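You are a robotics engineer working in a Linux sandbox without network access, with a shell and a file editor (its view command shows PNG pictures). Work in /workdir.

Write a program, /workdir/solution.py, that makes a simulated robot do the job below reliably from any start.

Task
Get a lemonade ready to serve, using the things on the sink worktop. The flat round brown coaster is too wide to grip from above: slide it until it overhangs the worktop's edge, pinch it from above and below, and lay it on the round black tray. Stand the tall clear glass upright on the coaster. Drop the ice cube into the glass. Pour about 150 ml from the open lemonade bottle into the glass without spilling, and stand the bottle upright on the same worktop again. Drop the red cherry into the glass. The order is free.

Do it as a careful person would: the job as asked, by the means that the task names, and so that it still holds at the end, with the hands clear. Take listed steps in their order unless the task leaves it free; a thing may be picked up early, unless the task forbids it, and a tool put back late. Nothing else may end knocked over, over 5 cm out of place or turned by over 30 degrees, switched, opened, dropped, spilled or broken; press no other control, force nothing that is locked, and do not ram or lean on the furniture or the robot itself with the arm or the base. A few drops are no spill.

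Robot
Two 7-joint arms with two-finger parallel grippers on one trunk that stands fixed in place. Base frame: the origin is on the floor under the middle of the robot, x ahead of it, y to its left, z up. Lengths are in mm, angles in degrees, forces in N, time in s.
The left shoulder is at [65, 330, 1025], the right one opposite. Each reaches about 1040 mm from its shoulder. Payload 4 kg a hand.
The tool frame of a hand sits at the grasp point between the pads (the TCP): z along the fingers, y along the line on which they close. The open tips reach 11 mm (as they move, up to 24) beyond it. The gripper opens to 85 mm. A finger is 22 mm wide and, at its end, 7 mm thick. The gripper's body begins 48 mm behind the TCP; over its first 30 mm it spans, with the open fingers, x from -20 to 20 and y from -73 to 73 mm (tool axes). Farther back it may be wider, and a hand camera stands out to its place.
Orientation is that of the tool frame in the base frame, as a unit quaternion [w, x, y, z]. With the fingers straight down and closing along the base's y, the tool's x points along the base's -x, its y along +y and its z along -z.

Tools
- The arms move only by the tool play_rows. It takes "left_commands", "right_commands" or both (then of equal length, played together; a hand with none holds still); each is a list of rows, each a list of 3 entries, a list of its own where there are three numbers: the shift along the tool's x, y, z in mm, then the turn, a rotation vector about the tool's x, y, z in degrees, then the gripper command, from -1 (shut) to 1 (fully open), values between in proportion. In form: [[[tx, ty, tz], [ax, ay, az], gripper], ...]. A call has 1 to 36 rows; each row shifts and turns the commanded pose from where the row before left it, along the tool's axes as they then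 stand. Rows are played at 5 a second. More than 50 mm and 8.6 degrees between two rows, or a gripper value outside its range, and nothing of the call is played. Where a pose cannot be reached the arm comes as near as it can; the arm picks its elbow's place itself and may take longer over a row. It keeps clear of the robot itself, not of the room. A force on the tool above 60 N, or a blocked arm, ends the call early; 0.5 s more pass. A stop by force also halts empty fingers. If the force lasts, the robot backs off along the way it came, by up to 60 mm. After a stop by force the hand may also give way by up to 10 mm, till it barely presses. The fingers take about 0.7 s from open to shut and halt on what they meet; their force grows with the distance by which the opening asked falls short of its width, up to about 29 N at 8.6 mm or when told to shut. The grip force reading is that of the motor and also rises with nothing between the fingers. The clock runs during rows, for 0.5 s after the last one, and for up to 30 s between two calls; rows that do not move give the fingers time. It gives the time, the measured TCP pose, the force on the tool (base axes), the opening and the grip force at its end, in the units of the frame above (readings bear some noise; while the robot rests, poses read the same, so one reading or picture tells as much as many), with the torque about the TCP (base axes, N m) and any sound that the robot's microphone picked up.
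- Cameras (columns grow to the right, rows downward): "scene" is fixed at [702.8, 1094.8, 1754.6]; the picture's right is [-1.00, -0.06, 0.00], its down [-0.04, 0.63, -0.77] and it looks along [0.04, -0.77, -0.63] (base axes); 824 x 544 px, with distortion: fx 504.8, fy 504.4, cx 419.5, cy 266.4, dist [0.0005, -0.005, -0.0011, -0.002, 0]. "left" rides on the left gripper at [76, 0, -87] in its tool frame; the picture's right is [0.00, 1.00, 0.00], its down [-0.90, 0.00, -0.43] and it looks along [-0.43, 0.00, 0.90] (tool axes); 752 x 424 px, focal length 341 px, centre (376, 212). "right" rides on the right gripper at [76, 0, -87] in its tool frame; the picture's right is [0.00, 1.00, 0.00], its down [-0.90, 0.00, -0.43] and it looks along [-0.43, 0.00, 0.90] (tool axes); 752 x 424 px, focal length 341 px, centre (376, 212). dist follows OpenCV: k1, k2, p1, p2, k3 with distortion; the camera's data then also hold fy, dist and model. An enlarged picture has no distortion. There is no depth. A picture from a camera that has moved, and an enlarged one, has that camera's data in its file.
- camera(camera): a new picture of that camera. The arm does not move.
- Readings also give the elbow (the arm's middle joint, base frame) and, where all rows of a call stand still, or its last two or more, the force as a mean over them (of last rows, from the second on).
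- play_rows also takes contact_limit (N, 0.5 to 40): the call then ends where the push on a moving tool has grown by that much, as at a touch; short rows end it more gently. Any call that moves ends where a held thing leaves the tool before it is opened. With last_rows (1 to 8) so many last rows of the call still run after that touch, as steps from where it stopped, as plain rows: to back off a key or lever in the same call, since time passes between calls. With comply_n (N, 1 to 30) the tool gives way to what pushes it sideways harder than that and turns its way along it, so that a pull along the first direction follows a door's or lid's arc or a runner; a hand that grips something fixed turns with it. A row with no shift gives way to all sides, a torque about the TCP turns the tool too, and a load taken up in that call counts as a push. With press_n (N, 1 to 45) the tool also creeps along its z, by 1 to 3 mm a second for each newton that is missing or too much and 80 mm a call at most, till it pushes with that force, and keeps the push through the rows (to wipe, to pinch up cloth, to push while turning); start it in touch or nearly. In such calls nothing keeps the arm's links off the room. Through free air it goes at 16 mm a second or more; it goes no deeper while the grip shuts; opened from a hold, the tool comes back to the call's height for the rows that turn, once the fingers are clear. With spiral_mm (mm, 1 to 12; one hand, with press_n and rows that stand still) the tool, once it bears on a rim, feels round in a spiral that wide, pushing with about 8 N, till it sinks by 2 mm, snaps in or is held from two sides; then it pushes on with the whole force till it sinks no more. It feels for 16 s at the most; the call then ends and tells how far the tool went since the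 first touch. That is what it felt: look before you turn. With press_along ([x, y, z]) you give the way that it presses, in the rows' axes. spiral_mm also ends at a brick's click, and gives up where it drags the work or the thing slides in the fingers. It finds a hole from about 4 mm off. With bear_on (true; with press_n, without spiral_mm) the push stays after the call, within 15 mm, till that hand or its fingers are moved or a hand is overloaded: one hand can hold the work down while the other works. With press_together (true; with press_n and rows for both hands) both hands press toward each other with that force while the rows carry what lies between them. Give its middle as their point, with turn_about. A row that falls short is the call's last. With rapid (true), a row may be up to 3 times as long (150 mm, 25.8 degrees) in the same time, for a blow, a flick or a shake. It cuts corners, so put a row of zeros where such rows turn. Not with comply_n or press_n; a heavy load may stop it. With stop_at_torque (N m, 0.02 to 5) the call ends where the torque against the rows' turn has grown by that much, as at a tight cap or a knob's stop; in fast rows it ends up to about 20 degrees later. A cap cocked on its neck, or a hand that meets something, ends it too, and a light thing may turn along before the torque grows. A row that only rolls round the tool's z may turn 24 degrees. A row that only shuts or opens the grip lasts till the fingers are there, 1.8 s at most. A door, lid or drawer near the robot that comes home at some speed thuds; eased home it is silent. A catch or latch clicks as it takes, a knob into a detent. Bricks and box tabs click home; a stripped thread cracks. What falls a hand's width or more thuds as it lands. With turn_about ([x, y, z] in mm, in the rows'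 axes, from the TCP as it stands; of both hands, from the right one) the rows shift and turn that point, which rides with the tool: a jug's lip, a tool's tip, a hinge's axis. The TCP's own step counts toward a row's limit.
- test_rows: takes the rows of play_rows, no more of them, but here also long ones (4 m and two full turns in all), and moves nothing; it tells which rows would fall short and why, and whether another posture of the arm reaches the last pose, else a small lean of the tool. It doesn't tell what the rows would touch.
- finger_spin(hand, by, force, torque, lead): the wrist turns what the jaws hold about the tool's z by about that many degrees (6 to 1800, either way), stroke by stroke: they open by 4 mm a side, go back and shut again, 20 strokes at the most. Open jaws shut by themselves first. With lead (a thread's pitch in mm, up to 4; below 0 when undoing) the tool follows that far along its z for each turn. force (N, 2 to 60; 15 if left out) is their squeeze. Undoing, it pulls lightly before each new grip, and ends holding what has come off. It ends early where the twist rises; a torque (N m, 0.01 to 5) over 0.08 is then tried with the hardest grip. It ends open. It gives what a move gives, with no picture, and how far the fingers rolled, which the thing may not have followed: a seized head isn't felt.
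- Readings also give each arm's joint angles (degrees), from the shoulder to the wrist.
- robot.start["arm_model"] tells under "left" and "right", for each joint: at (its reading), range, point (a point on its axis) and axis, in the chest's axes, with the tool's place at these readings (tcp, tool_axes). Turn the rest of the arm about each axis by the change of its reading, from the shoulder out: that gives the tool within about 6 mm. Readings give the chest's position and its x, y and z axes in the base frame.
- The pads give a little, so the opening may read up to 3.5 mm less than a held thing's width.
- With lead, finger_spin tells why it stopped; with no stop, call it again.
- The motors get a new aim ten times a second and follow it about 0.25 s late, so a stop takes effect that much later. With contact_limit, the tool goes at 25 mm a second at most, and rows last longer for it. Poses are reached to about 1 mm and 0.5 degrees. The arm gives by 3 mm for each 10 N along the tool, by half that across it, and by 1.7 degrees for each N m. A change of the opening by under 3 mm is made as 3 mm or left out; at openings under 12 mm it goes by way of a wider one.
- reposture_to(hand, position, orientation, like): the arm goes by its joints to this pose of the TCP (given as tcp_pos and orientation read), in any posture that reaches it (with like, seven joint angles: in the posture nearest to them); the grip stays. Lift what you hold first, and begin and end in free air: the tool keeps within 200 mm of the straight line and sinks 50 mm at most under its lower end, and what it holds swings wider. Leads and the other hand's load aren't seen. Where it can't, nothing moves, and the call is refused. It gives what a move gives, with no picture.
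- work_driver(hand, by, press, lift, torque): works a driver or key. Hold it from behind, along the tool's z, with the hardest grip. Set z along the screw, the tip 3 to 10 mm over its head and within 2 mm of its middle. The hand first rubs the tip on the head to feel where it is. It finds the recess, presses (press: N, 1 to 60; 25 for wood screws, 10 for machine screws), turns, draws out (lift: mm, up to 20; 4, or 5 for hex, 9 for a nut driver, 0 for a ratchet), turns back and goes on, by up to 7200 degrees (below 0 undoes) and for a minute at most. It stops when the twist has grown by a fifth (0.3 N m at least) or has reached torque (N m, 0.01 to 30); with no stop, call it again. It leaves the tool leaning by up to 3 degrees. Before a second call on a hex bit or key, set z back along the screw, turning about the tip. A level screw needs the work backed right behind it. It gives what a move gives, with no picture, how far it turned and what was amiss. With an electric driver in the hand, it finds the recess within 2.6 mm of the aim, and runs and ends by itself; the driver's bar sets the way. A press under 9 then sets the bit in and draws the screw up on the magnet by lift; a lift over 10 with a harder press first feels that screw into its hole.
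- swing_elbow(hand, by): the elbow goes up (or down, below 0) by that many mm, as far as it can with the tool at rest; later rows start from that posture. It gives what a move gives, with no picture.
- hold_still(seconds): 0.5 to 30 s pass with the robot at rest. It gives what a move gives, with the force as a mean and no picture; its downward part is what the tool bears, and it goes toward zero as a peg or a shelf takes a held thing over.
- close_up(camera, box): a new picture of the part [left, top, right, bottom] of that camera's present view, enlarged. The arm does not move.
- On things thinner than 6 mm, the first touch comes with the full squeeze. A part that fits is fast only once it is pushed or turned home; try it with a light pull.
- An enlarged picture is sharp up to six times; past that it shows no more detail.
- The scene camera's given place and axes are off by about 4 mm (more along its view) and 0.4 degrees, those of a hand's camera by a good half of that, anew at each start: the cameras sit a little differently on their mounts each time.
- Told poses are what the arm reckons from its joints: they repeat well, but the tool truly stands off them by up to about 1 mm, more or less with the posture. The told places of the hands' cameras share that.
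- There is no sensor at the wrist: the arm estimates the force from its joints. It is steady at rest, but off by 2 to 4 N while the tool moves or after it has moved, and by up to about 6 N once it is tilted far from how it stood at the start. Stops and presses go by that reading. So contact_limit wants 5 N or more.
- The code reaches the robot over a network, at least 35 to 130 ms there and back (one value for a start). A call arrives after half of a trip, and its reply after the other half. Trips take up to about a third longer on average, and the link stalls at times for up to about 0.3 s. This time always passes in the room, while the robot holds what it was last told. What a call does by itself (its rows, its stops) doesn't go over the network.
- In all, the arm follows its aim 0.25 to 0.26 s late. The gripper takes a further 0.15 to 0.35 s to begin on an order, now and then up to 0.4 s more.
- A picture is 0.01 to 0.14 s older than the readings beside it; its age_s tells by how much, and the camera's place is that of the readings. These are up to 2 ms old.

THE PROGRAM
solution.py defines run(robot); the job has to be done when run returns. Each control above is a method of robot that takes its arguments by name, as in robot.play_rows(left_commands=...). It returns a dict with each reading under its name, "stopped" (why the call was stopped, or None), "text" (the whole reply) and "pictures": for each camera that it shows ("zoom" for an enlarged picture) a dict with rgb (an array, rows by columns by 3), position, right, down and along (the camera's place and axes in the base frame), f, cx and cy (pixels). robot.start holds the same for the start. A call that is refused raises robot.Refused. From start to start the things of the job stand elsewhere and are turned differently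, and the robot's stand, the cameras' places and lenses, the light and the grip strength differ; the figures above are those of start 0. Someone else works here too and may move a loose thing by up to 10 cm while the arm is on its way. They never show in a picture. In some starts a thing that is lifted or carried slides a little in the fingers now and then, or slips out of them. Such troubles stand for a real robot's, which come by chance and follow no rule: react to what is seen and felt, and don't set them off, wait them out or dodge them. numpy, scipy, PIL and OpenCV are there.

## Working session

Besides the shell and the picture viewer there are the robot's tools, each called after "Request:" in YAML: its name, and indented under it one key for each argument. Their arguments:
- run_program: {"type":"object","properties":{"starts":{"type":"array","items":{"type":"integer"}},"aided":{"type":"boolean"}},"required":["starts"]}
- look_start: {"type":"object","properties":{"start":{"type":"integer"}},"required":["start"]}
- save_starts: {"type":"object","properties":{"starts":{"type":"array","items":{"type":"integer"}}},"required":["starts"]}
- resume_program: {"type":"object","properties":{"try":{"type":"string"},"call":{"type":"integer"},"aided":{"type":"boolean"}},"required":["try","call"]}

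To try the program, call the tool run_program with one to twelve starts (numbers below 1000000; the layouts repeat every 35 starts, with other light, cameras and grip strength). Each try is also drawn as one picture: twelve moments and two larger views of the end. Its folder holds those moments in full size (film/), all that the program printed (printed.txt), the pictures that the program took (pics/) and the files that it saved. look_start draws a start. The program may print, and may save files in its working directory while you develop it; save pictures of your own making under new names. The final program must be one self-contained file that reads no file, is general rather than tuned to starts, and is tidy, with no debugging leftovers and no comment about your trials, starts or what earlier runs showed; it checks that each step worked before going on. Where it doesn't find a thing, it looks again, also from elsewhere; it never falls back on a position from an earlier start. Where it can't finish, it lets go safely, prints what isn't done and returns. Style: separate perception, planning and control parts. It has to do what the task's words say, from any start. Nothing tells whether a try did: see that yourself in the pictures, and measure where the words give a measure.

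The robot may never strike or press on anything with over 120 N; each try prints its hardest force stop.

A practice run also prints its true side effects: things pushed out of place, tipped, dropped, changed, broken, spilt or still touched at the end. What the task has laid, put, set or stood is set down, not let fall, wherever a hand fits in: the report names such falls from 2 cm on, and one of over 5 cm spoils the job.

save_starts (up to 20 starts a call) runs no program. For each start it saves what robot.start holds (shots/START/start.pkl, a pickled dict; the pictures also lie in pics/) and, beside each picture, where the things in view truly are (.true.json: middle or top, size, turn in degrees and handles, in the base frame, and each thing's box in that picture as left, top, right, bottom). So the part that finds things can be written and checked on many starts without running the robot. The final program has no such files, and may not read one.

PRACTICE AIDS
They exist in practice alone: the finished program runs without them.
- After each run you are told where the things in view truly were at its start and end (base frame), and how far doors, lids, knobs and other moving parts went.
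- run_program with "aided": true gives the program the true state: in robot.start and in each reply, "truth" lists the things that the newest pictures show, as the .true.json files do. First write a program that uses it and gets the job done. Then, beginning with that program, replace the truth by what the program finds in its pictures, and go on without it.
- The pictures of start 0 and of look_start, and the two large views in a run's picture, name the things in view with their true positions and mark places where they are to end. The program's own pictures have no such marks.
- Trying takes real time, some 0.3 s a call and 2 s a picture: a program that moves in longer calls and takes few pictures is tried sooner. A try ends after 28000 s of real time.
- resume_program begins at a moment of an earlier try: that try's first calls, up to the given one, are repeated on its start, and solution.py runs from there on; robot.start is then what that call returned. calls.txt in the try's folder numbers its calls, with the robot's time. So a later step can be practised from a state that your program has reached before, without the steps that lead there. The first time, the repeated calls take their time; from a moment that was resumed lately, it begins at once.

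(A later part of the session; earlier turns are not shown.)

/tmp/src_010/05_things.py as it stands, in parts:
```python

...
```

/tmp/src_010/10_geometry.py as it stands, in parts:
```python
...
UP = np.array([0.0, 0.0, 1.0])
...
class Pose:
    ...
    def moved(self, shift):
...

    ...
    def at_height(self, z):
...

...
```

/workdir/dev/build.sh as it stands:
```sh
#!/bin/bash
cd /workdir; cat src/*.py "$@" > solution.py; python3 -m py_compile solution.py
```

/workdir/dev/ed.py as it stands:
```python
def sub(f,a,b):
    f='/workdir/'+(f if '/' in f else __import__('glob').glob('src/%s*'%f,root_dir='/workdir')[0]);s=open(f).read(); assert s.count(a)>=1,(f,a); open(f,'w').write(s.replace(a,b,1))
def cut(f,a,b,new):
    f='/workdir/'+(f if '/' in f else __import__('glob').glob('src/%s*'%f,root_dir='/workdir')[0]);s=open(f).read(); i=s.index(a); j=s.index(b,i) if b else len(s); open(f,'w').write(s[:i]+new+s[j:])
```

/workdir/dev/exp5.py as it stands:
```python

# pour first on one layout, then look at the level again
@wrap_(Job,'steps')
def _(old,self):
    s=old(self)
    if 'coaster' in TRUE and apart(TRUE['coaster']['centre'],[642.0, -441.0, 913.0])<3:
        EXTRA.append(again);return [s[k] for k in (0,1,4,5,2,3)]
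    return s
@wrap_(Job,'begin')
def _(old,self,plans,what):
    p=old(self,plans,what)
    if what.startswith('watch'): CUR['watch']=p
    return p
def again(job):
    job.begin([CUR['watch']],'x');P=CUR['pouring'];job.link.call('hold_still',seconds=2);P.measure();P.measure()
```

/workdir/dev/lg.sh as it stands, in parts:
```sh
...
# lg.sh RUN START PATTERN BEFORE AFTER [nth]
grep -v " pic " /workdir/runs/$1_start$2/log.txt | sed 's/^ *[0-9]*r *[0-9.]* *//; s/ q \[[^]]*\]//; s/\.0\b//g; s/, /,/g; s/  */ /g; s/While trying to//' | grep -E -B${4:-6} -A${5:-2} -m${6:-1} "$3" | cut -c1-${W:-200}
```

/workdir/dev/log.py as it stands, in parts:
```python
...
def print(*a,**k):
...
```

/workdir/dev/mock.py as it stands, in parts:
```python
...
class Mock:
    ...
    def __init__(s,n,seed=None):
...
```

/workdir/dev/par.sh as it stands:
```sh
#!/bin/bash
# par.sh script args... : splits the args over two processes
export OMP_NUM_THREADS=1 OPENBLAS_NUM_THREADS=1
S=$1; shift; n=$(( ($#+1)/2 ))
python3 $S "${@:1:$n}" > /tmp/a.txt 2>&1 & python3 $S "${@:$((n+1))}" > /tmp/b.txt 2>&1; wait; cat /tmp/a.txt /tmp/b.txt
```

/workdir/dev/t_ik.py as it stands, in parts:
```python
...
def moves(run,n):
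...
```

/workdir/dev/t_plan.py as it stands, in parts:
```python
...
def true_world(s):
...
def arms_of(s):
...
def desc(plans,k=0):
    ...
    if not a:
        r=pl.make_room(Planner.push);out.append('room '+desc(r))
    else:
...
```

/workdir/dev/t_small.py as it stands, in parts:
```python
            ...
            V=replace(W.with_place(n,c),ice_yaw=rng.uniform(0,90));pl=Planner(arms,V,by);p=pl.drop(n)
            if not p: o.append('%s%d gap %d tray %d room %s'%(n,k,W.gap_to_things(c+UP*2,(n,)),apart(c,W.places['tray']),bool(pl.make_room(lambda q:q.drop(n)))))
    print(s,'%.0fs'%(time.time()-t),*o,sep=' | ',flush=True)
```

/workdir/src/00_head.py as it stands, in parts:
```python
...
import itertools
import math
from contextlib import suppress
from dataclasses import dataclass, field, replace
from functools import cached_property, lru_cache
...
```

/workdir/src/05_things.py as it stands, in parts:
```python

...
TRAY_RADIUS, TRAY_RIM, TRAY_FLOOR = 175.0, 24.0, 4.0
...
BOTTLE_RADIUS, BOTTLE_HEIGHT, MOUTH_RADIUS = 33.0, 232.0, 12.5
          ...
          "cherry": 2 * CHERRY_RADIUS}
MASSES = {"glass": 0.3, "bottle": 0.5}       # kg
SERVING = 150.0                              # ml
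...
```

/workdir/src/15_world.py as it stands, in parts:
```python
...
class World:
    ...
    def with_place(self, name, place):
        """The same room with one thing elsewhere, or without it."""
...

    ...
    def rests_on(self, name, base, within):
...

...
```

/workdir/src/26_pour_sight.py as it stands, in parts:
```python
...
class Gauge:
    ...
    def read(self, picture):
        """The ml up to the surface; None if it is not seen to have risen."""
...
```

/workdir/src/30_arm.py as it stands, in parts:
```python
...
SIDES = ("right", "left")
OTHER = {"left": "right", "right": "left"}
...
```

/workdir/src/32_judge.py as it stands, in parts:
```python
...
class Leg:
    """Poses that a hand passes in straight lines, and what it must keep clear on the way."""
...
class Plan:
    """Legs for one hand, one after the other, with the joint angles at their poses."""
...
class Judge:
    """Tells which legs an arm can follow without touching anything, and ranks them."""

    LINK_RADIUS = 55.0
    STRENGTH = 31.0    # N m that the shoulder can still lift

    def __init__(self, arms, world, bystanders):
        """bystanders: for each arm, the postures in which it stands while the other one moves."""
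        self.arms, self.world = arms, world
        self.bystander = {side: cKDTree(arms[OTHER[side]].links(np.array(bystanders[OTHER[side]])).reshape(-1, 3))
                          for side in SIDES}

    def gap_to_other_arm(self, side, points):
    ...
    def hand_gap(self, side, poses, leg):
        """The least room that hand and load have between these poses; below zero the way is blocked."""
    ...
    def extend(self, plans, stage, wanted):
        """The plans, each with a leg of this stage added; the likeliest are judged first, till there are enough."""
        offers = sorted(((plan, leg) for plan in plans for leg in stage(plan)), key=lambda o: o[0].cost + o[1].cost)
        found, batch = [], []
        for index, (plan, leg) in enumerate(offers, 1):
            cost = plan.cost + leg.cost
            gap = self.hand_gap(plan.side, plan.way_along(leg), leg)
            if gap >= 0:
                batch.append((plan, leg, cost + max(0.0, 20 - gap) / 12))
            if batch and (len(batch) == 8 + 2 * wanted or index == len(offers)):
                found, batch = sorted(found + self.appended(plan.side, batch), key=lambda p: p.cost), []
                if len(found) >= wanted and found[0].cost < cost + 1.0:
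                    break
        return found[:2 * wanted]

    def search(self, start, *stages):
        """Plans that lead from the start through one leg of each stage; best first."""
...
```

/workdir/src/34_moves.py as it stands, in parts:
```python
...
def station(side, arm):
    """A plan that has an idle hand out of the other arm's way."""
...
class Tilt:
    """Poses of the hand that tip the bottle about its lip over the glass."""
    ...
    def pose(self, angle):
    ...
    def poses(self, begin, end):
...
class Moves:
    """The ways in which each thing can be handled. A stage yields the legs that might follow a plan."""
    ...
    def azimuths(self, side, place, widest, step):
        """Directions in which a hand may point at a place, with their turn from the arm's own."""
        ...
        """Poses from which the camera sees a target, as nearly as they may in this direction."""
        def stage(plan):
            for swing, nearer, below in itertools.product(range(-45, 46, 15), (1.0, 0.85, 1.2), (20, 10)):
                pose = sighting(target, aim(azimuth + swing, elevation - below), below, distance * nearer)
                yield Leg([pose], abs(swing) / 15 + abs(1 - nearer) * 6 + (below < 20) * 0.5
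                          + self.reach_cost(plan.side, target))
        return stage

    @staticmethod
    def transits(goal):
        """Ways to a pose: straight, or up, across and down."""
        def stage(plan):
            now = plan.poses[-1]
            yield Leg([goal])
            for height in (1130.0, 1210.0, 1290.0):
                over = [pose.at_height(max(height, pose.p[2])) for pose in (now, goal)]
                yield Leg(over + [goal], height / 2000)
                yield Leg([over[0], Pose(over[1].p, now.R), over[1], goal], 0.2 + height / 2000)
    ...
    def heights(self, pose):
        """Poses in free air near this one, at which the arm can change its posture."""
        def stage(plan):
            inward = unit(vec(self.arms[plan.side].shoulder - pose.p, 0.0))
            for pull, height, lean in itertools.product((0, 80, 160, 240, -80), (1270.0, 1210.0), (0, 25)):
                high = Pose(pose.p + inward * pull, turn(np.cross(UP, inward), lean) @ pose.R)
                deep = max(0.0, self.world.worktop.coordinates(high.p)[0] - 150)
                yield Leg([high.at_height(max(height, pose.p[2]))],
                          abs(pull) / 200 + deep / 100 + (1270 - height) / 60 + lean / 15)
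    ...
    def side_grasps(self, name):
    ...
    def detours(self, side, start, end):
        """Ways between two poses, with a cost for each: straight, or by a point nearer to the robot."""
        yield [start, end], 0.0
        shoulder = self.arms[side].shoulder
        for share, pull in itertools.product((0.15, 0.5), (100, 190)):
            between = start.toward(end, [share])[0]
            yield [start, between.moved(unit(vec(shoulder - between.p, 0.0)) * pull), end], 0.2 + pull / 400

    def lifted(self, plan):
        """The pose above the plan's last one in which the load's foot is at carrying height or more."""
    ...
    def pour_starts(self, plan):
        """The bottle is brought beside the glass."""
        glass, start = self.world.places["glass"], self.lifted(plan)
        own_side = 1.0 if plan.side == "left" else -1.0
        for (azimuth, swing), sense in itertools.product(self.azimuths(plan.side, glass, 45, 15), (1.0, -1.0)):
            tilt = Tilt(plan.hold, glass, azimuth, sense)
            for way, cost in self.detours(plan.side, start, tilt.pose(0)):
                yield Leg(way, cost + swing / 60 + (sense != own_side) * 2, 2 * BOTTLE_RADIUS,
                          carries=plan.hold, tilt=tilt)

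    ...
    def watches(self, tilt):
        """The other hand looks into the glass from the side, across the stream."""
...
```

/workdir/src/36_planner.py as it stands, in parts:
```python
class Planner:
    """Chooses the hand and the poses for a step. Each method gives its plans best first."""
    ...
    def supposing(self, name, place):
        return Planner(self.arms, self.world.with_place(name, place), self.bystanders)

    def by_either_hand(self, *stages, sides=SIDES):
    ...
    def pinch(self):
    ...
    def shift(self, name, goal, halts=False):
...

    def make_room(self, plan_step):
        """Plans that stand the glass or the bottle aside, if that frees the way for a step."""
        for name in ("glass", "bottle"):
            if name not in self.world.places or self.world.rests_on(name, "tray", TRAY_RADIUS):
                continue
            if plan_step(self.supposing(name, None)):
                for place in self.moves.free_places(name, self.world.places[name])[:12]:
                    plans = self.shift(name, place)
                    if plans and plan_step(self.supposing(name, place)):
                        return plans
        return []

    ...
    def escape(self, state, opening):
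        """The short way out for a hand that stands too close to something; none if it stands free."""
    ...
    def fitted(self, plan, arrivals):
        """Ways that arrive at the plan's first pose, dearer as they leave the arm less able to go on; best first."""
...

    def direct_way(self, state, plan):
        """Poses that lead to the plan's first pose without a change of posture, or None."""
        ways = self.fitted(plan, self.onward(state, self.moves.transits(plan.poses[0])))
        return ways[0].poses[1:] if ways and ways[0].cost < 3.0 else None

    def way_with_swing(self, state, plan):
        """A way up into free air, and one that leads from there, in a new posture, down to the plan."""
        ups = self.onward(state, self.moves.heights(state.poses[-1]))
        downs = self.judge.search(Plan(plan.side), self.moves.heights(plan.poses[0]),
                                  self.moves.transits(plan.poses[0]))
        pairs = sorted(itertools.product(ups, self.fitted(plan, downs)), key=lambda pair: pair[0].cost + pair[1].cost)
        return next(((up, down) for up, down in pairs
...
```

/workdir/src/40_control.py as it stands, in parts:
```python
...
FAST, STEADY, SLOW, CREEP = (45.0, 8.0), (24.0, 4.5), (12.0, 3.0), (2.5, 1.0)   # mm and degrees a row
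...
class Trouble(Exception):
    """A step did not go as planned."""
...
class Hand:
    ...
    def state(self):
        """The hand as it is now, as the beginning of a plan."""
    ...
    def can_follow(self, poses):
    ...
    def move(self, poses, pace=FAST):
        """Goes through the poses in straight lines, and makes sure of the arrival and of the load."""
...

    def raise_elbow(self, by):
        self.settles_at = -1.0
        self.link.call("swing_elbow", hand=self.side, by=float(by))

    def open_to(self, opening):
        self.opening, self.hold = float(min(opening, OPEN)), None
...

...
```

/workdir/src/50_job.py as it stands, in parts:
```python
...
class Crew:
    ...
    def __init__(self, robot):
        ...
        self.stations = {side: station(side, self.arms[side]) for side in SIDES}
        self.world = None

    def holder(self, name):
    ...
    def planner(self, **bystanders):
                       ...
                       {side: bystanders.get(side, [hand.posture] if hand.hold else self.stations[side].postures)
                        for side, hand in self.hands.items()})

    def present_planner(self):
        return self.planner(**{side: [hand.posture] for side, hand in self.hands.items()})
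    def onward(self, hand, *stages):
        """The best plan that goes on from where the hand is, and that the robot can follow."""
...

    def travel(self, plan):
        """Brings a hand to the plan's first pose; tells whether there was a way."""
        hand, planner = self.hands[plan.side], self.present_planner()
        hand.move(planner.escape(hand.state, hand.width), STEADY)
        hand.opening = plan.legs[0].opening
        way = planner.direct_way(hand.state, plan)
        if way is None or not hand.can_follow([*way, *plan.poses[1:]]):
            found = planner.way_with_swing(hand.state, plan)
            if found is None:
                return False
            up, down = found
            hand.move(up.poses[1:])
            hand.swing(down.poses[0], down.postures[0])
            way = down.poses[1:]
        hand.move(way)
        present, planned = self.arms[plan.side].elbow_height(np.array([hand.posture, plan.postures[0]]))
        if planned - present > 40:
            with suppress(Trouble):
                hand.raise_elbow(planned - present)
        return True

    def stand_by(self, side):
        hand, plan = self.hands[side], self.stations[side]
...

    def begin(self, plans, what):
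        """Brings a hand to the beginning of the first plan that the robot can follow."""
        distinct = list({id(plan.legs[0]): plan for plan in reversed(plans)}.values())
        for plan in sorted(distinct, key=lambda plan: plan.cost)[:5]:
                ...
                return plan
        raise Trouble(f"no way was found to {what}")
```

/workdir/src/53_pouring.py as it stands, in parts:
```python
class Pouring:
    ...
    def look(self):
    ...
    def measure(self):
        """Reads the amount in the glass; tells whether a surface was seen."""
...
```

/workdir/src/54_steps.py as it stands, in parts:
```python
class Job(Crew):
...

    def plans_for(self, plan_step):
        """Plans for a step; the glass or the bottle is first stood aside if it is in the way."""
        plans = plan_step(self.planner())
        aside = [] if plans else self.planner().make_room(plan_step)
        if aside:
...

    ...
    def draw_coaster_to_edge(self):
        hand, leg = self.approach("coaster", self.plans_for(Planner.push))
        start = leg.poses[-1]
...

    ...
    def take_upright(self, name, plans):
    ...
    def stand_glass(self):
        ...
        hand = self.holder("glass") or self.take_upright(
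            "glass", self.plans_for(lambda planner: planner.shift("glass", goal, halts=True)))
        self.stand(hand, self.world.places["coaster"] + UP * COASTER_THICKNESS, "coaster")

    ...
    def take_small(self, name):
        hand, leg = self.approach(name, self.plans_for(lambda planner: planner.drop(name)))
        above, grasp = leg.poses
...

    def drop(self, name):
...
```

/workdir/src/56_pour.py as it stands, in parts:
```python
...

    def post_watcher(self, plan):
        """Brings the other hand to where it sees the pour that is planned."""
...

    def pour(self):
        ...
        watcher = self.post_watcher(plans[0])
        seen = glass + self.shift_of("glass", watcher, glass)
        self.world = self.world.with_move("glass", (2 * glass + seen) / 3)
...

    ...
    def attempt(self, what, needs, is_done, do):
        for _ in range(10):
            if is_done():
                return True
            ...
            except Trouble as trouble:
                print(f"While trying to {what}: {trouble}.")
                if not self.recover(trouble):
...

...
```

```bash
cd /workdir && sed -i 's/STRENGTH = 31.0/STRENGTH = 33.8/' src/32_judge.py && sed -i 's/"bottle": 0.5}       # kg/"bottle": 0.55}      # kg/' src/05_things.py && dev/build.sh && cat > /tmp/a.py <<'E'
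import sys;sys.path.insert(0,'/workdir/dev')
from t_plan import *
for s in (4,26):
    W=true_world(s);arms=arms_of(s);by={k:station(k,arms[k]).postures for k in SIDES}
    pl=Planner(arms,W,by).supposing('coaster',W.places['tray']+UP*4).supposing('glass',W.places['tray']+UP*10)
    G=pl.judge.search(Plan('right'),pl.moves.side_grasps('bottle'));print(s,[desc([g]) for g in G])
    g=G[0];start=pl.moves.lifted(g);glass=pl.world.places['glass']
    for sense in (-1,1):
      for az,sw in pl.moves.azimuths('right',glass,60,15):
        t=Tilt(g.hold,glass,az,sense);leg=Leg(t.poses(0,110),0,66,carries=g.hold)
        gap=pl.judge.hand_gap('right',[t.pose(0)]+leg.poses,leg)
        P=pl.judge.search(Plan('right'),lambda p:[Leg([t.pose(0)]+leg.poses,0,66,carries=g.hold)])
        ways=[round(pl.judge.hand_gap('right',w,leg)) for w,c in pl.moves.detours('right',start,t.pose(0))]
        w=Planner(arms,pl.world,{**by,'right':P[0].postures}).by_either_hand(pl.moves.watches(t),sides=['left']) if P else []
        print('  ',sense,round(az),'gap',round(gap),desc(P),ways,'watch',desc(w))
E
python3 /tmp/a.py
```

```text
4 ['r2.6(9,12>9)', 'r2.6(9,12>9)', 'r2.8(-5,12>-5)', 'r2.8(9,20>9)', 'r2.8(9,20>9)', 'r2.9(-5,0>-5)']
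   -1 -77 gap 4 r1.4(-87,-4>-87) [-31, -20, -5, -5, 15] watch l4.0(-106,0>-106)
   -1 -62 gap 4 r2.8(-72,-4>-72) [-35, -34, -24, -23, 9] watch l3.2(-101,0>-101)
   -1 -47 gap 4 NONE [-37, -33, -33, -35, -4] watch NONE
   -1 -32 gap 4 NONE [-35, -35, -36, -35, -20] watch NONE
   -1 -17 gap 4 NONE [-33, -32, -35, -37, -37] watch NONE
   -1 -2 gap 4 r2.8(-12,-4>-12) [-33, -36, -32, -31, -37] watch l2.9(-51,0>-51)
   -1 13 gap 4 r1.4(2,-4>2) [-33, -31, -27, -28, -35] watch l2.9(-36,0>-36)
   -1 28 gap 4 r1.4(17,-4>17) [-9, -33, -36, -32, -32] watch l3.2(-31,0>-31)
   -1 43 gap 4 r1.4(32,-4>32) [-3, -13, -29, -33, -17] watch l3.9(-36,0>-36)
   1 -77 gap 4 r1.4(-65,-4>-65) [17, 17, 17, 17, 17] watch NONE
   1 -62 gap 4 r1.4(-50,-4>-50) [17, 17, 17, 17, 17] watch NONE
   1 -47 gap 4 r1.4(-35,-4>-35) [17, 17, 17, 17, 17] watch NONE
   1 -32 gap 4 r2.7(-20,-4>-20) [17, 17, 17, 17, 17] watch NONE
   1 -17 gap 4 NONE [17, 17, 17, 17, 17] watch NONE
   1 -2 gap 4 NONE [17, 17, 17, 17, 17] watch NONE
   1 13 gap 4 NONE [14, 16, 17, 17, 17] watch NONE
   1 28 gap 4 r2.7(39,-4>39) [4, 11, 14, 14, 17] watch NONE
   1 43 gap 4 r1.4(54,-4>54) [-2, 1, 8, 8, 17] watch NONE
26 ['r2.3(1,12>1)', 'r2.3(1,12>1)', 'r2.5(-13,12>-13)', 'r2.5(16,12>16)', 'r2.5(1,20>1)', 'r2.5(1,20>1)']
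   -1 -79 gap 3 r1.4(-90,-4>-90) [-27, -6, 11, 9, 17] watch l4.9(-98,0>-98)
   -1 -64 gap 3 r1.7(-75,-4>-75) [-33, -22, 5, 1, 17] watch l3.6(-93,0>-93)
   -1 -49 gap 3 r3.2(-60,-4>-60) [-33, -36, -10, -15, 15] watch l2.9(-98,0>-98)
   -1 -34 gap 3 r3.8(-45,-4>-45) [-34, -33, -27, -32, 6] watch l2.9(-83,0>-83)
   -1 -19 gap 3 r3.2(-30,-4>-30) [-27, -32, -34, -33, -7] watch l2.9(-68,0>-68)
   -1 -4 gap 3 r1.7(-15,-4>-15) [-32, -34, -33, -36, -22] watch l2.9(-53,0>-53)
   -1 11 gap 3 r1.4(0,-4>0) [-32, -22, -33, -36, -36] watch l2.9(-38,0>-38)
   -1 26 gap 3 r1.4(14,-4>14) [-34, -35, -36, -28, -35] watch l3.2(-33,0>-33)
   -1 41 gap 3 r1.4(29,-4>29) [-17, -32, -21, -18, -34] watch l3.9(-38,0>-38)
   1 -79 gap 3 r1.4(-67,-4>-67) [17, 17, 15, 17, 4] watch NONE
   1 -64 gap 3 r1.4(-52,-4>-52) [17, 17, 17, 17, 14] watch NONE
   1 -49 gap 3 r1.4(-37,-4>-37) [17, 17, 17, 17, 17] watch NONE
   1 -34 gap 3 r1.6(-22,-4>-22) [17, 17, 17, 17, 17] watch NONE
   1 -19 gap 3 r3.2(-7,-4>-7) [17, 17, 17, 17, 17] watch NONE
   1 -4 gap 3 r3.6(7,-4>7) [17, 17, 17, 17, 17] watch NONE
   1 11 gap 3 r3.1(22,-4>22) [13, 17, 17, 17, 17] watch NONE
   1 26 gap 3 r1.7(37,-4>37) [6, 14, 17, 17, 17] watch NONE
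   1 41 gap 3 r1.4(52,-4>52) [-3, 7, 17, 17, 17] watch NONE
```

```bash
cd /workdir && cat > /tmp/e.py <<'E'
import sys;sys.path.insert(0,'/workdir/dev')
from ed import *
sub('34','''straight, or by a point nearer to the robot."""''','''straight, nearer to the robot, or high up."""''')
sub('34','''* pull), end], 0.2 + pull / 400
''','''* pull), end], 0.2 + pull / 400
        yield [start, start.moved(UP * 140), end.at_height(start.p[2] + 140), end], 1.5
''')
cut('34','''        """The bottle is brought beside the glass."""''','    @staticmethod\n    def pours','''        """The bottle is brought beside the glass, so that it will pour toward the other arm."""
        glass, start = self.world.places["glass"], self.lifted(plan)
        for azimuth, swing in self.azimuths(plan.side, glass, 45, 15):
            tilt = Tilt(plan.hold, glass, azimuth, 1.0 if plan.side == "left" else -1.0)
            for way, cost in self.detours(plan.side, start, tilt.pose(0)):
                yield Leg(way, cost + swing / 60, 2 * BOTTLE_RADIUS, carries=plan.hold, tilt=tilt)

''')
cut('56','    def post_watcher','        seen = glass +','''    def post_watcher(self, hand):
        """Brings the other hand to where it will see this one pour."""
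        planner = self.planner()
        for plan in planner.onward(hand.state, planner.moves.pour_starts, planner.moves.pours):
            watches = self.planner(**{hand.side: plan.postures}).by_either_hand(
                planner.moves.watches(plan.legs[-1].tilt), sides=[OTHER[hand.side]])
            with suppress(Trouble):
                return self.hands[self.begin(watches, "watch the glass").side]
        raise Trouble("no way was found to tip the bottle over the glass and watch it")

    def pour(self):
        hand = self.holder("bottle") or self.take_upright("bottle", self.plans_for(Planner.pour))
        watcher, glass = self.post_watcher(hand), self.world.places["glass"]
''')
E
python3 /tmp/e.py && dev/build.sh && dev/par.sh dev/t_plan.py 4 6 22 26 2 13 23 8 | cut -c1-190; time dev/par.sh dev/mock.py 4 26 6 22 21 39 41 57 74 76 | cut -c1-330
```

```text
4 push r7.2(-45,75>-45) pinch r6.2(-24,0>13) glass r5.5(-56,25>3) ice r3.5(-43,50>-56) ch r3.1(-32,90>23) pour r7.2(9,12>-12) watch l2.9(-51,0>-51) 20s
6 push l6.6(0,75>0) pinch l5.0(9,0>1) glass r3.5(14,10>45) ice l3.4(39,50>21) ch l3.6(2,90>-18) pour l3.9(22,0>1) watch r2.9(51,0>51) 20s
22 push r6.5(0,75>0) pinch r5.0(19,0>20) glass r2.4(2,10>20) ice l3.1(17,39>-26) ch r4.2(9,90>20) pour l4.4(-7,12>-15) watch r3.2(23,0>23) 7s
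26 push r8.9(-45,75>-45) pinch r7.4(-4,0>11) glass r5.8(-64,25>-18) ice r4.2(12,50>-58) ch r3.2(-34,90>-58) pour r7.8(1,20>-82) watch l4.1(-93,0>-93) 95s
2 push r8.1(0,50>0) pinch r5.6(-39,0>26) glass r2.3(-1,10>26) ice l3.5(-71,50>-20) ch r4.5(18,90>26) pour l4.2(10,12>-8) watch r2.9(29,0>29) 8s
13 push r6.4(0,75>0) pinch l5.2(-10,0>-15) glass r2.6(6,10>36) ice l3.2(36,50>-35) ch r4.2(50,82>36) pour l3.9(-9,0>-15) watch r3.2(34,0>34) 23s
23 push r8.2(0,59>0) pinch l5.9(-30,0>-26) glass r3.5(2,10>26) ice l3.6(48,50>-26) ch r3.0(16,90>26) pour l3.9(-18,0>-26) watch r3.6(3,0>3) 30s
8 push r6.7(0,75>0) pinch l5.1(-10,0>-23) glass r2.6(1,10>29) ice l4.4(19,50>-3) ch r3.4(21,90>29) pour l3.8(-33,0>-23) watch r3.6(6,0>6) 10s
4 FAIL sim 280 cpu 32 vol 0 swings 27 hits [] ['lay the coaster on the tray: no way was found to take the coaster.', 'lay the coaster on the tray: no way was found to take the coaster.', 'lay the coaster on the tray: no way was found to take the coaster.', 'lay the coaster on the tray: no way was found to take the coaster.', 'la
26 OK sim 309 cpu 95 vol 152 swings 5 hits [] []
6 OK sim 320 cpu 30 vol 150 swings 7 hits [] []
22 OK sim 316 cpu 17 vol 151 swings 6 hits [] []
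21 OK sim 332 cpu 24 vol 145 swings 8 hits [] []
39 FAIL sim 278 cpu 32 vol 0 swings 26 hits [] ['lay the coaster on the tray: the coaster or something near it is not where it was.', 'lay the coaster on the tray: no way was found to take the coaster.', 'lay the coaster on the tray: no way was found to take the coaster.', 'lay the coaster on the tray: no way was found to take t
41 OK sim 324 cpu 40 vol 152 swings 4 hits [] ['lay the coaster on the tray: the coaster or something near it is not where it was.', 'stand the glass on the coaster: the glass or something near it is not where it was.', 'drop the cherry into the glass: the cherry or something near it is not where it was.', 'pour the lemonade: th
57 OK sim 324 cpu 31 vol 148 swings 5 hits [] ['lay the coaster on the tray: the coaster or something near it is not where it was.', 'stand the glass on the coaster: the glass or something near it is not where it was.', 'drop the cherry into the glass: the cherry or something near it is not where it was.', 'pour the lemonade: th
74 FAIL sim 325 cpu 151 vol 0 swings 18 hits [] ['lay the coaster on the tray: the coaster or something near it is not where it was.', 'drop the ice into the glass: the left hand was stopped: thing left.', 'drop the cherry into the glass: the cherry or something near it is not where it was.', 'drop the cherry into the glass: the
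76 OK sim 377 cpu 64 vol 150 swings 8 hits [] ['lay the coaster on the tray: the coaster or something near it is not where it was.', 'stand the glass on the coaster: the glass or something near it is not where it was.', 'drop the ice into the glass: the left hand was stopped: thing left.', 'drop the cherry into the glass: the ch
real	5m21.917s
user	8m39.281s
sys	0m0.420s
```

```bash
cd /workdir && grep -v " pic " /tmp/mock/4.txt | sed 's/^ *[0-9]*r *[0-9.]* *//; s/\.0\b//g; s/, /,/g; s/  */ /g; s/While trying to//; s/F \[0,0,0\]//' | grep -B14 -A8 -m1 "no way" | cut -c1-150; grep While /tmp/mock/74.txt | cut -c17-130 | uniq -c
```

```text
89.1 r play 9 [231,-762,932]  w 55 0 q [-64,20,13,108,-18,41,42] touch ['']
89.9 r play 1 [231,-762,933]  w 55 0 q [-64,20,13,108,-18,41,42] ['']
 truth: coaster [np.float64(182),np.float64(-715),np.float64(913)] -> [np.float64(84),np.float64(-614),np.float64(913)] tilt 0
93.3 r play 14 [117,-648,933]  w 55 0 q [-75,4,16,129,-19,39,60] ['']
95.7 r play 9 [88,-618,1043]  w 55 0 q [-76,-10,18,118,-9,62,52] ['']
 look 27 draw_coaster_to_edge:coaster None err [0,-1,0]
97.9 r play 6 [88,-618,1270]  w 50 0 q [-75,-8,17,74,-9,103,44] ['']
103.9 r repo 0 [-23,-652,1210]  w 50 0 q [-159,24,-9,106,-63,115,-136] ['']
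105.5 r play 5 [-3,-574,1033]  w 50 0 q [-166,42,-5,123,-44,98,-103] ['']
 test_rows: would fall short
107.1 r play 5 [-23,-652,1210]  w 50 0 q [-158,24,-8,106,-63,115,-135] ['']
113.1 r repo 0 [-23,-652,1210]  w 50 0 q [-159,24,-9,106,-63,115,44] ['']
114.7 r play 5 [-3,-574,1033]  w 50 0 q [-166,42,-5,123,-44,98,77] ['']
 test_rows: would fall short
 lay the coaster on the tray: no way was found to take the coaster.
116.3 r play 5 [-23,-652,1210]  w 50 0 q [-158,24,-8,106,-63,115,45] ['']
122.3 r repo 0 [-23,-652,1210]  w 50 0 q [-159,24,-9,106,-63,115,-136] ['']
123.9 r play 5 [-3,-574,1033]  w 50 0 q [-166,42,-5,123,-44,98,-103] ['']
 test_rows: would fall short
125.5 r play 5 [-23,-652,1210]  w 50 0 q [-158,24,-8,106,-63,115,-135] ['']
131.5 r repo 0 [-23,-652,1210]  w 50 0 q [-159,24,-9,106,-63,115,44] ['']
133.1 r play 5 [-3,-574,1033]  w 50 0 q [-166,42,-5,123,-44,98,77] ['']
 test_rows: would fall short
      1 lay the coaster on the tray: the coaster or something near it is not where it was.
      1 drop the ice into the glass: the left hand was stopped: thing left.
      1 drop the cherry into the glass: the cherry or something near it is not where it was.
      1 drop the cherry into the glass: the right hand was stopped: thing left.
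      8 drop the cherry into the glass: the right hand cannot get out of the way.
     10 pour the lemonade: no way was found to take the bottle.
```

```bash
cd /workdir && grep -v " pic " /tmp/mock/74.txt | sed 's/^ *[0-9]*r *[0-9.]* *//; s/\.0\b//g; s/, /,/g; s/  */ /g; s/While trying to//; s/F \[0,0,0\]//; s/np.float64//g' | grep -B16 -A2 -m1 "cannot get out" | cut -c1-150; cat > /tmp/a.py <<'E'
import sys;sys.path.insert(0,'/workdir/dev')
from t_plan import *
s=4;W=true_world(s);arms=arms_of(s);by={k:station(k,arms[k]).postures for k in SIDES}
pl=Planner(arms,W.with_place('coaster',np.array([84,-614,910.])),by)
for p in pl.pinch():
    print(round(p.cost,1),desc([p]),[np.round(x.p).tolist() for x in p.poses[2:6]],*[np.round(q).astype(int).tolist() for q in p.postures[2:6]])
print(arms['right'].low,arms['right'].high)
E
python3 /tmp/a.py
```

```text
304.5 r play 19 [272,-479,936]  w 56 0 q [-46,3,-11,127,1,51,0] ['']
305.3 r play 1 [272,-479,936]  w 28 0 q [-46,3,-11,127,1,51,0] ['']
306.1 r play 1 [272,-479,936]  w 22 0 q [-46,3,-11,127,1,51,0] ['']
306.9 r play 1 [272,-479,936]  w 20 28 q [-46,3,-11,127,1,51,0] ['']
308.1 r play 3 [272,-479,1002]  w 20 28 q [-47,-3,-11,118,-1,65,1] cherry[1,0,0] t0 ['']
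308.4 r play 16 [284,-469,1007]  w 17.7 0 q [-45,-6,-13,120,0,62,-3] cherry[-41,-37,-70] t0 thing left ['']
 drop the cherry into the glass: the right hand was stopped: thing left.
309.2 r play 1 [284,-469,1007]  w 45 0 q [-45,-6,-13,120,0,62,-3] ['']
310.8 r play 5 [284,-469,1210]  w 85 0 q [-46,-9,-11,84,-1,100,-2] ['']
316.8 r repo 0 [327,-329,1210]  w 85 0 q [68,4,15,103,-131,-112,56] ['']
318.4 r play 5 [247,-330,1020]  w 85 0 q [74,16,10,131,-147,-87,22] ['']
319.8 r play 2 [242,-362,1020]  w 85 0 q [66,18,16,129,-149,-87,24] ['']
 inspect 403 cherry [ 285. -471. 910.] True None [-2,0,0]
322.8 r play 10 [302,-566,1038]  w 56 0 q [71,-37,77,104,-144,-86,136] ['']
325.8 r swin 0 [302,-566,1038]  w 56 0 q [94,-6,138,104,-176,-72,175] ['']
 test_rows: would fall short
 drop the cherry into the glass: the right hand cannot get out of the way.
 drop the cherry into the glass: the right hand cannot get out of the way.
 drop the cherry into the glass: the right hand cannot get out of the way.
6.3 r6.3(-24,0>13) [[38.0, -593.0, 913.0], [38.0, -593.0, 1113.0], [471.0, -491.0, 1169.0], [520.0, -480.0, 984.0]] [-155, 62, 2, 126, 131, -86, 97] [-155, 28, 2, 127, 129, -107, 71] [-117, -4, -61, 106, 124, -66, -2] [-91, 32, -68, 125, 132, -8, 6]
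6.3 r6.3(-25,0>13) [[38.0, -593.0, 913.0], [38.0, -593.0, 1113.0], [471.0, -491.0, 1169.0], [520.0, -480.0, 984.0]] [-155, 62, 2, 126, -49, 86, 97] [-155, 28, 2, 127, -51, 107, 71] [-117, -4, -61, 106, -56, 66, -2] [-91, 32, -68, 125, -49, 8, 6]
7.1 r7.1(-24,0>28) [[38.0, -593.0, 913.0], [38.0, -593.0, 993.0], [478.0, -510.0, 1049.0], [522.0, -486.0, 984.0]] [-155, 62, 2, 126, 131, -86, 97] [-155, 48, 2, 129, 131, -93, 89] [-79, 17, -31, 111, 129, -55, 19] [-72, 26, -34, 115, 123, -40, 26]
7.1 r7.1(-25,0>28) [[38.0, -593.0, 913.0], [38.0, -593.0, 993.0], [478.0, -510.0, 1049.0], [522.0, -486.0, 984.0]] [-155, 62, 2, 126, 131, -86, -83] [-155, 48, 2, 129, 131, -93, -91] [-79, 17, -31, 111, 129, -55, -161] [-72, 26, -34, 115, 123, -40, -154]
8.4 r8.4(-24,0>-1) [[38.0, -593.0, 913.0], [38.0, -593.0, 1113.0], [469.0, -472.0, 1169.0], [519.0, -473.0, 984.0]] [-155, 62, 2, 126, 131, -86, 97] [-155, 28, 2, 127, 129, -107, 71] [-133, -34, -50, 113, 105, -87, -2] [-154, -40, -88, 132, 79, -74, 25]
8.4 r8.4(-25,0>-1) [[38.0, -593.0, 913.0], [38.0, -593.0, 1113.0], [469.0, -472.0, 1169.0], [519.0, -473.0, 984.0]] [-155, 62, 2, 126, -49, 86, 97] [-155, 28, 2, 127, -51, 107, 71] [-133, -34, -50, 114, -75, 87, -2] [-154, -40, -88, 132, -101, 74, 26]
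[-175. -126. -175.    2. -175. -117. -175.] [175. 126. 175. 145. 175. 117. 175.]
```

```bash
cd /workdir && cat > /tmp/e.py <<'E'
import sys;sys.path.insert(0,'/workdir/dev')
from ed import *
cut('40','    def raise_elbow','    def open_to','')
cut('50','    def travel','    def stand_by','''    def travel(self, plan):
        """Brings a hand to the plan's first pose, in a posture that suits the plan; tells whether there was a way."""
        hand, planner = self.hands[plan.side], self.present_planner()
        hand.move(planner.escape(hand.state, hand.width), STEADY)
        hand.opening = plan.legs[0].opening
        way = planner.direct_way(hand.state, plan)
        arrived = way is not None and hand.can_follow([*way, *plan.poses[1:]])
        if arrived:
            hand.move(way)
            if planner.suits(hand.state, plan):
                return True
        found = planner.way_with_swing(hand.state, plan)
        if found:
            up, down = found
            hand.move(up.poses[1:])
            hand.swing(down.poses[0], down.postures[0])
            hand.move(down.poses[1:])
        return arrived or found is not None

''')
cut('50','        distinct = list','        raise Trouble(f"no way','''        firsts = list({id(plan.legs[0]): plan.legs[0] for plan in plans}.values())
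        for alike in ([plan for plan in plans if plan.legs[0] is leg] for leg in firsts[:5]):
            hand = self.hands[alike[0].side]
            self.stand_by(OTHER[hand.side])
            if self.travel(alike[0]):
                for plan in alike:
                    if hand.can_follow(plan.poses):
                        return plan
''')
sub('36','''    def direct_way''','''    def suits(self, state, plan):
        """Whether an arm that has come to the plan's first pose is about as able to go on as was planned."""
        return self.fitted(plan, [state])[0].cost < 3.0

    def direct_way''')
sub('36','ups = self.onward(state, self.moves.heights(state.poses[-1]))','ups = self.onward(state, self.moves.heights(state.poses[-1])) or [state]')
sub('34','(1270.0, 1210.0), (0, 25))','(1270, 1210, 1130), (0, 25))')
# varied plans after setbacks
sub('32','''    def __init__(self, arms, world, bystanders):
        """bystanders: for each arm, the postures in which it stands while the other one moves."""
        self.arms, self.world = arms, world
''','''    def __init__(self, arms, world, bystanders, variety):
        """bystanders: for each arm, the postures in which it stands while the other one moves.
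        variety: the most that is added to a leg's cost by chance, so that a plan that failed gives way to others."""
        self.arms, self.world, self.variety = arms, world, variety
''')
sub('32','''        offers = sorted(((plan, leg) for plan in plans for leg in stage(plan)), key=lambda o: o[0].cost + o[1].cost)
        found, batch = [], []
        for index, (plan, leg) in enumerate(offers, 1):
            cost = plan.cost + leg.cost
''','''        offers = sorted(((plan, leg, plan.cost + leg.cost + self.variety * random.random())
                         for plan in plans for leg in stage(plan)), key=lambda offer: offer[2])
        found, batch = [], []
        for index, (plan, leg, cost) in enumerate(offers, 1):
''')
sub('00','import math\n','import math\nimport random\n')
sub('36','''    def __init__(self, arms, world, bystanders):
        self.arms, self.world, self.bystanders = arms, world, bystanders
        self.moves, self.judge = Moves(arms, world), Judge(arms, world, bystanders)
''','''    def __init__(self, arms, world, bystanders, variety=0.0):
        self.arms, self.world, self.bystanders = arms, world, bystanders
        self.moves, self.judge = Moves(arms, world), Judge(arms, world, bystanders, variety)
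''')
sub('36','self.world.with_place(name, place), self.bystanders)','self.world.with_place(name, place), self.bystanders, self.judge.variety)')
sub('50','''        self.world = None
''','''        self.world, self.setbacks = None, 0
''')
sub('50','''                        for side, hand in self.hands.items()})

    def present''','''                        for side, hand in self.hands.items()}, float(np.clip(self.setbacks - 1, 0, 4)) / 2)

    def present''')
sub('56','''        for _ in range(10):
            if is_done():''','''        for self.setbacks in range(10):
            if is_done():''')
sub('56','''        for self.setbacks in range(10):
            if is_done():
                return True
''','''        for setbacks in range(10):
            if is_done():
                return True
            self.setbacks = setbacks
''')
E
python3 /tmp/e.py && dev/build.sh && time dev/par.sh dev/mock.py 4 39 21 74 61 96 | cut -c1-330
```

```text
4 OK sim 336 cpu 22 vol 151 swings 8 hits [] []
39 OK sim 361 cpu 42 vol 148 swings 10 hits [(81, -2), (81, -17)] ['lay the coaster on the tray: the coaster or something near it is not where it was.', 'lay the coaster on the tray: the coaster or something near it is not where it was.', 'drop the cherry into the glass: the cherry or something near it is not where it was.', 'po
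21 OK sim 304 cpu 22 vol 146 swings 6 hits [] []
74 FAIL sim 313 cpu 39 vol 0 swings 12 hits [] ['lay the coaster on the tray: the coaster or something near it is not where it was.', 'lay the coaster on the tray: the right hand was stopped: thing left.', 'drop the ice into the glass: the left hand was stopped: thing left.', 'drop the cherry into the glass: the cherry or someth
61 OK sim 361 cpu 113 vol 150 swings 10 hits [] ['lay the coaster on the tray: the coaster or something near it is not where it was.', 'lay the coaster on the tray: the glass or something near it is not where it was.', 'lay the coaster on the tray: the glass was in the way.', 'drop the cherry into the glass: the cherry or someth
96 OK sim 404 cpu 107 vol 154 swings 9 hits [] ['lay the coaster on the tray: the coaster or something near it is not where it was.', 'drop the ice into the glass: the right hand was stopped: thing left.', 'drop the cherry into the glass: the cherry or something near it is not where it was.', 'drop the cherry into the glass: the
real	4m21.533s
user	5m48.686s
sys	0m0.230s
```

```bash
cd /workdir && cat > dev/ml.sh <<'E'
#!/bin/bash
grep -v " pic " /tmp/mock/$1.txt | sed 's/^ *[0-9]*r *[0-9.]* *//; s/\.0\b//g; s/, /,/g; s/  */ /g; s/While trying to//; s/F \[0,0,0\]//; s/np.float64//g; s/\[..\]$//' | grep -E -B${3:-8} -A${4:-2} -m1 "$2" | cut -c1-150
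E
chmod +x dev/ml.sh; grep While /tmp/mock/74.txt | cut -c17-130 | uniq -c | tail -4; dev/ml.sh 74 "cannot|no way" 9 1; echo; dev/ml.sh 39 "^8[12]" 5 3
```

```text
      1 lay the coaster on the tray: the right hand was stopped: thing left.
      1 drop the ice into the glass: the left hand was stopped: thing left.
      1 drop the cherry into the glass: the cherry or something near it is not where it was.
      1 pour the lemonade: the bottle or something near it is not where it was.

77.8 r play 2 [225,-687,1062]  w 55 0 q [-77,11,-13,92,2,76,18] 
 look 160 approach:coaster None err [1,0,0]
79.6 r play 4 [269,-730,992]  w 55 0 q [-72,22,-13,91,5,66,13] 
 look 162 approach:coaster None err [0,1,0]
 truth: glass [(445),(-911),(985)] -> [(373),(-868),(985)] tilt 0
81.4 r play 4 [318,-778,957]  w 55 0 q [-68,32,-12,81,7,66,10] 
 look 164 approach:coaster None err [-1,-1,0] MOVED glass [-70. 42. 0.] err [0,0,0]
 lay the coaster on the tray: the coaster or something near it is not where it was.
84 r play 8 [315,-776,1107]  w 55 0 q [-68,27,-13,60,6,91,11] 
```

```bash
cd /workdir && tail -12 /tmp/mock/74.txt | cut -c1-170
```

```text
KeyError: 'bottle'

UNDONE crash
UNDONE; crash; ml 0; clock 313; lay the coaster on the tray: the coaster or something near it is not where it was.; lay the coaster on the tray: the right hand was stoppe
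  File "/tmp/mock_25453.py", line 1428, in pour
    return self.by_either_hand(self.moves.side_grasps("bottle"), self.moves.pour_starts, self.moves.pours)
                               ~~~~~~~~~~~~~~~~~~~~~~^^^^^^^^^^
  File "/tmp/mock_25453.py", line 1266, in side_grasps
    place = self.world.places[name]
            ~~~~~~~~~~~~~~~~~^^^^^^
KeyError: 'bottle'
```

```bash
cd /workdir && cat > /tmp/e.py <<'E'
import sys;sys.path.insert(0,'/workdir/dev')
from ed import *
cut('36','    def make_room','            if plan_step(self.supposing(name, None))','''    def make_room(self, plan_step, needed):
        """Plans that stand the glass or the bottle aside, if that frees the way for a step with another thing."""
        for name in ("glass", "bottle"):
            if name == needed or name not in self.world.places or self.world.rests_on(name, "tray", TRAY_RADIUS):
                continue
''')
sub('54','''    def plans_for(self, plan_step):
        """Plans for a step; the glass or the bottle is first stood aside if it is in the way."""''','''    def plans_for(self, name, plan_step):
        """Plans for a step with a thing; the glass or the bottle is first stood aside if it is in the way."""''')
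sub('54','make_room(plan_step)','make_room(plan_step, name)')
sub('54','self.plans_for(Planner.push)','self.plans_for("coaster", Planner.push)')
sub('54','self.plans_for(lambda planner: planner.shift(','self.plans_for("glass", lambda planner: planner.shift(')
sub('54','self.plans_for(lambda planner: planner.drop(','self.plans_for(name, lambda planner: planner.drop(')
sub('56','self.plans_for(Planner.pour)','self.plans_for("bottle", Planner.pour)')
sub('dev/exp5.py',"P.measure();P.measure()","print('AGAIN',P.gauge.read(P.look()),P.gauge.read(P.look()));SHORT.append('again %s'%P.gauge.read(P.look()))")
sub('dev/t_plan.py','make_room(Planner.push)','make_room(Planner.push,"coaster")')
sub('dev/t_small.py','make_room(lambda q:q.drop(n))','make_room(lambda q:q.drop(n),n)')
E
python3 /tmp/e.py && dev/build.sh dev/log.py dev/exp5.py && timeout 300 python3 dev/mock.py 0 | cut -c1-200
```

```text
0 OK sim 313 cpu 14 vol 156 swings 6 hits [] []
```

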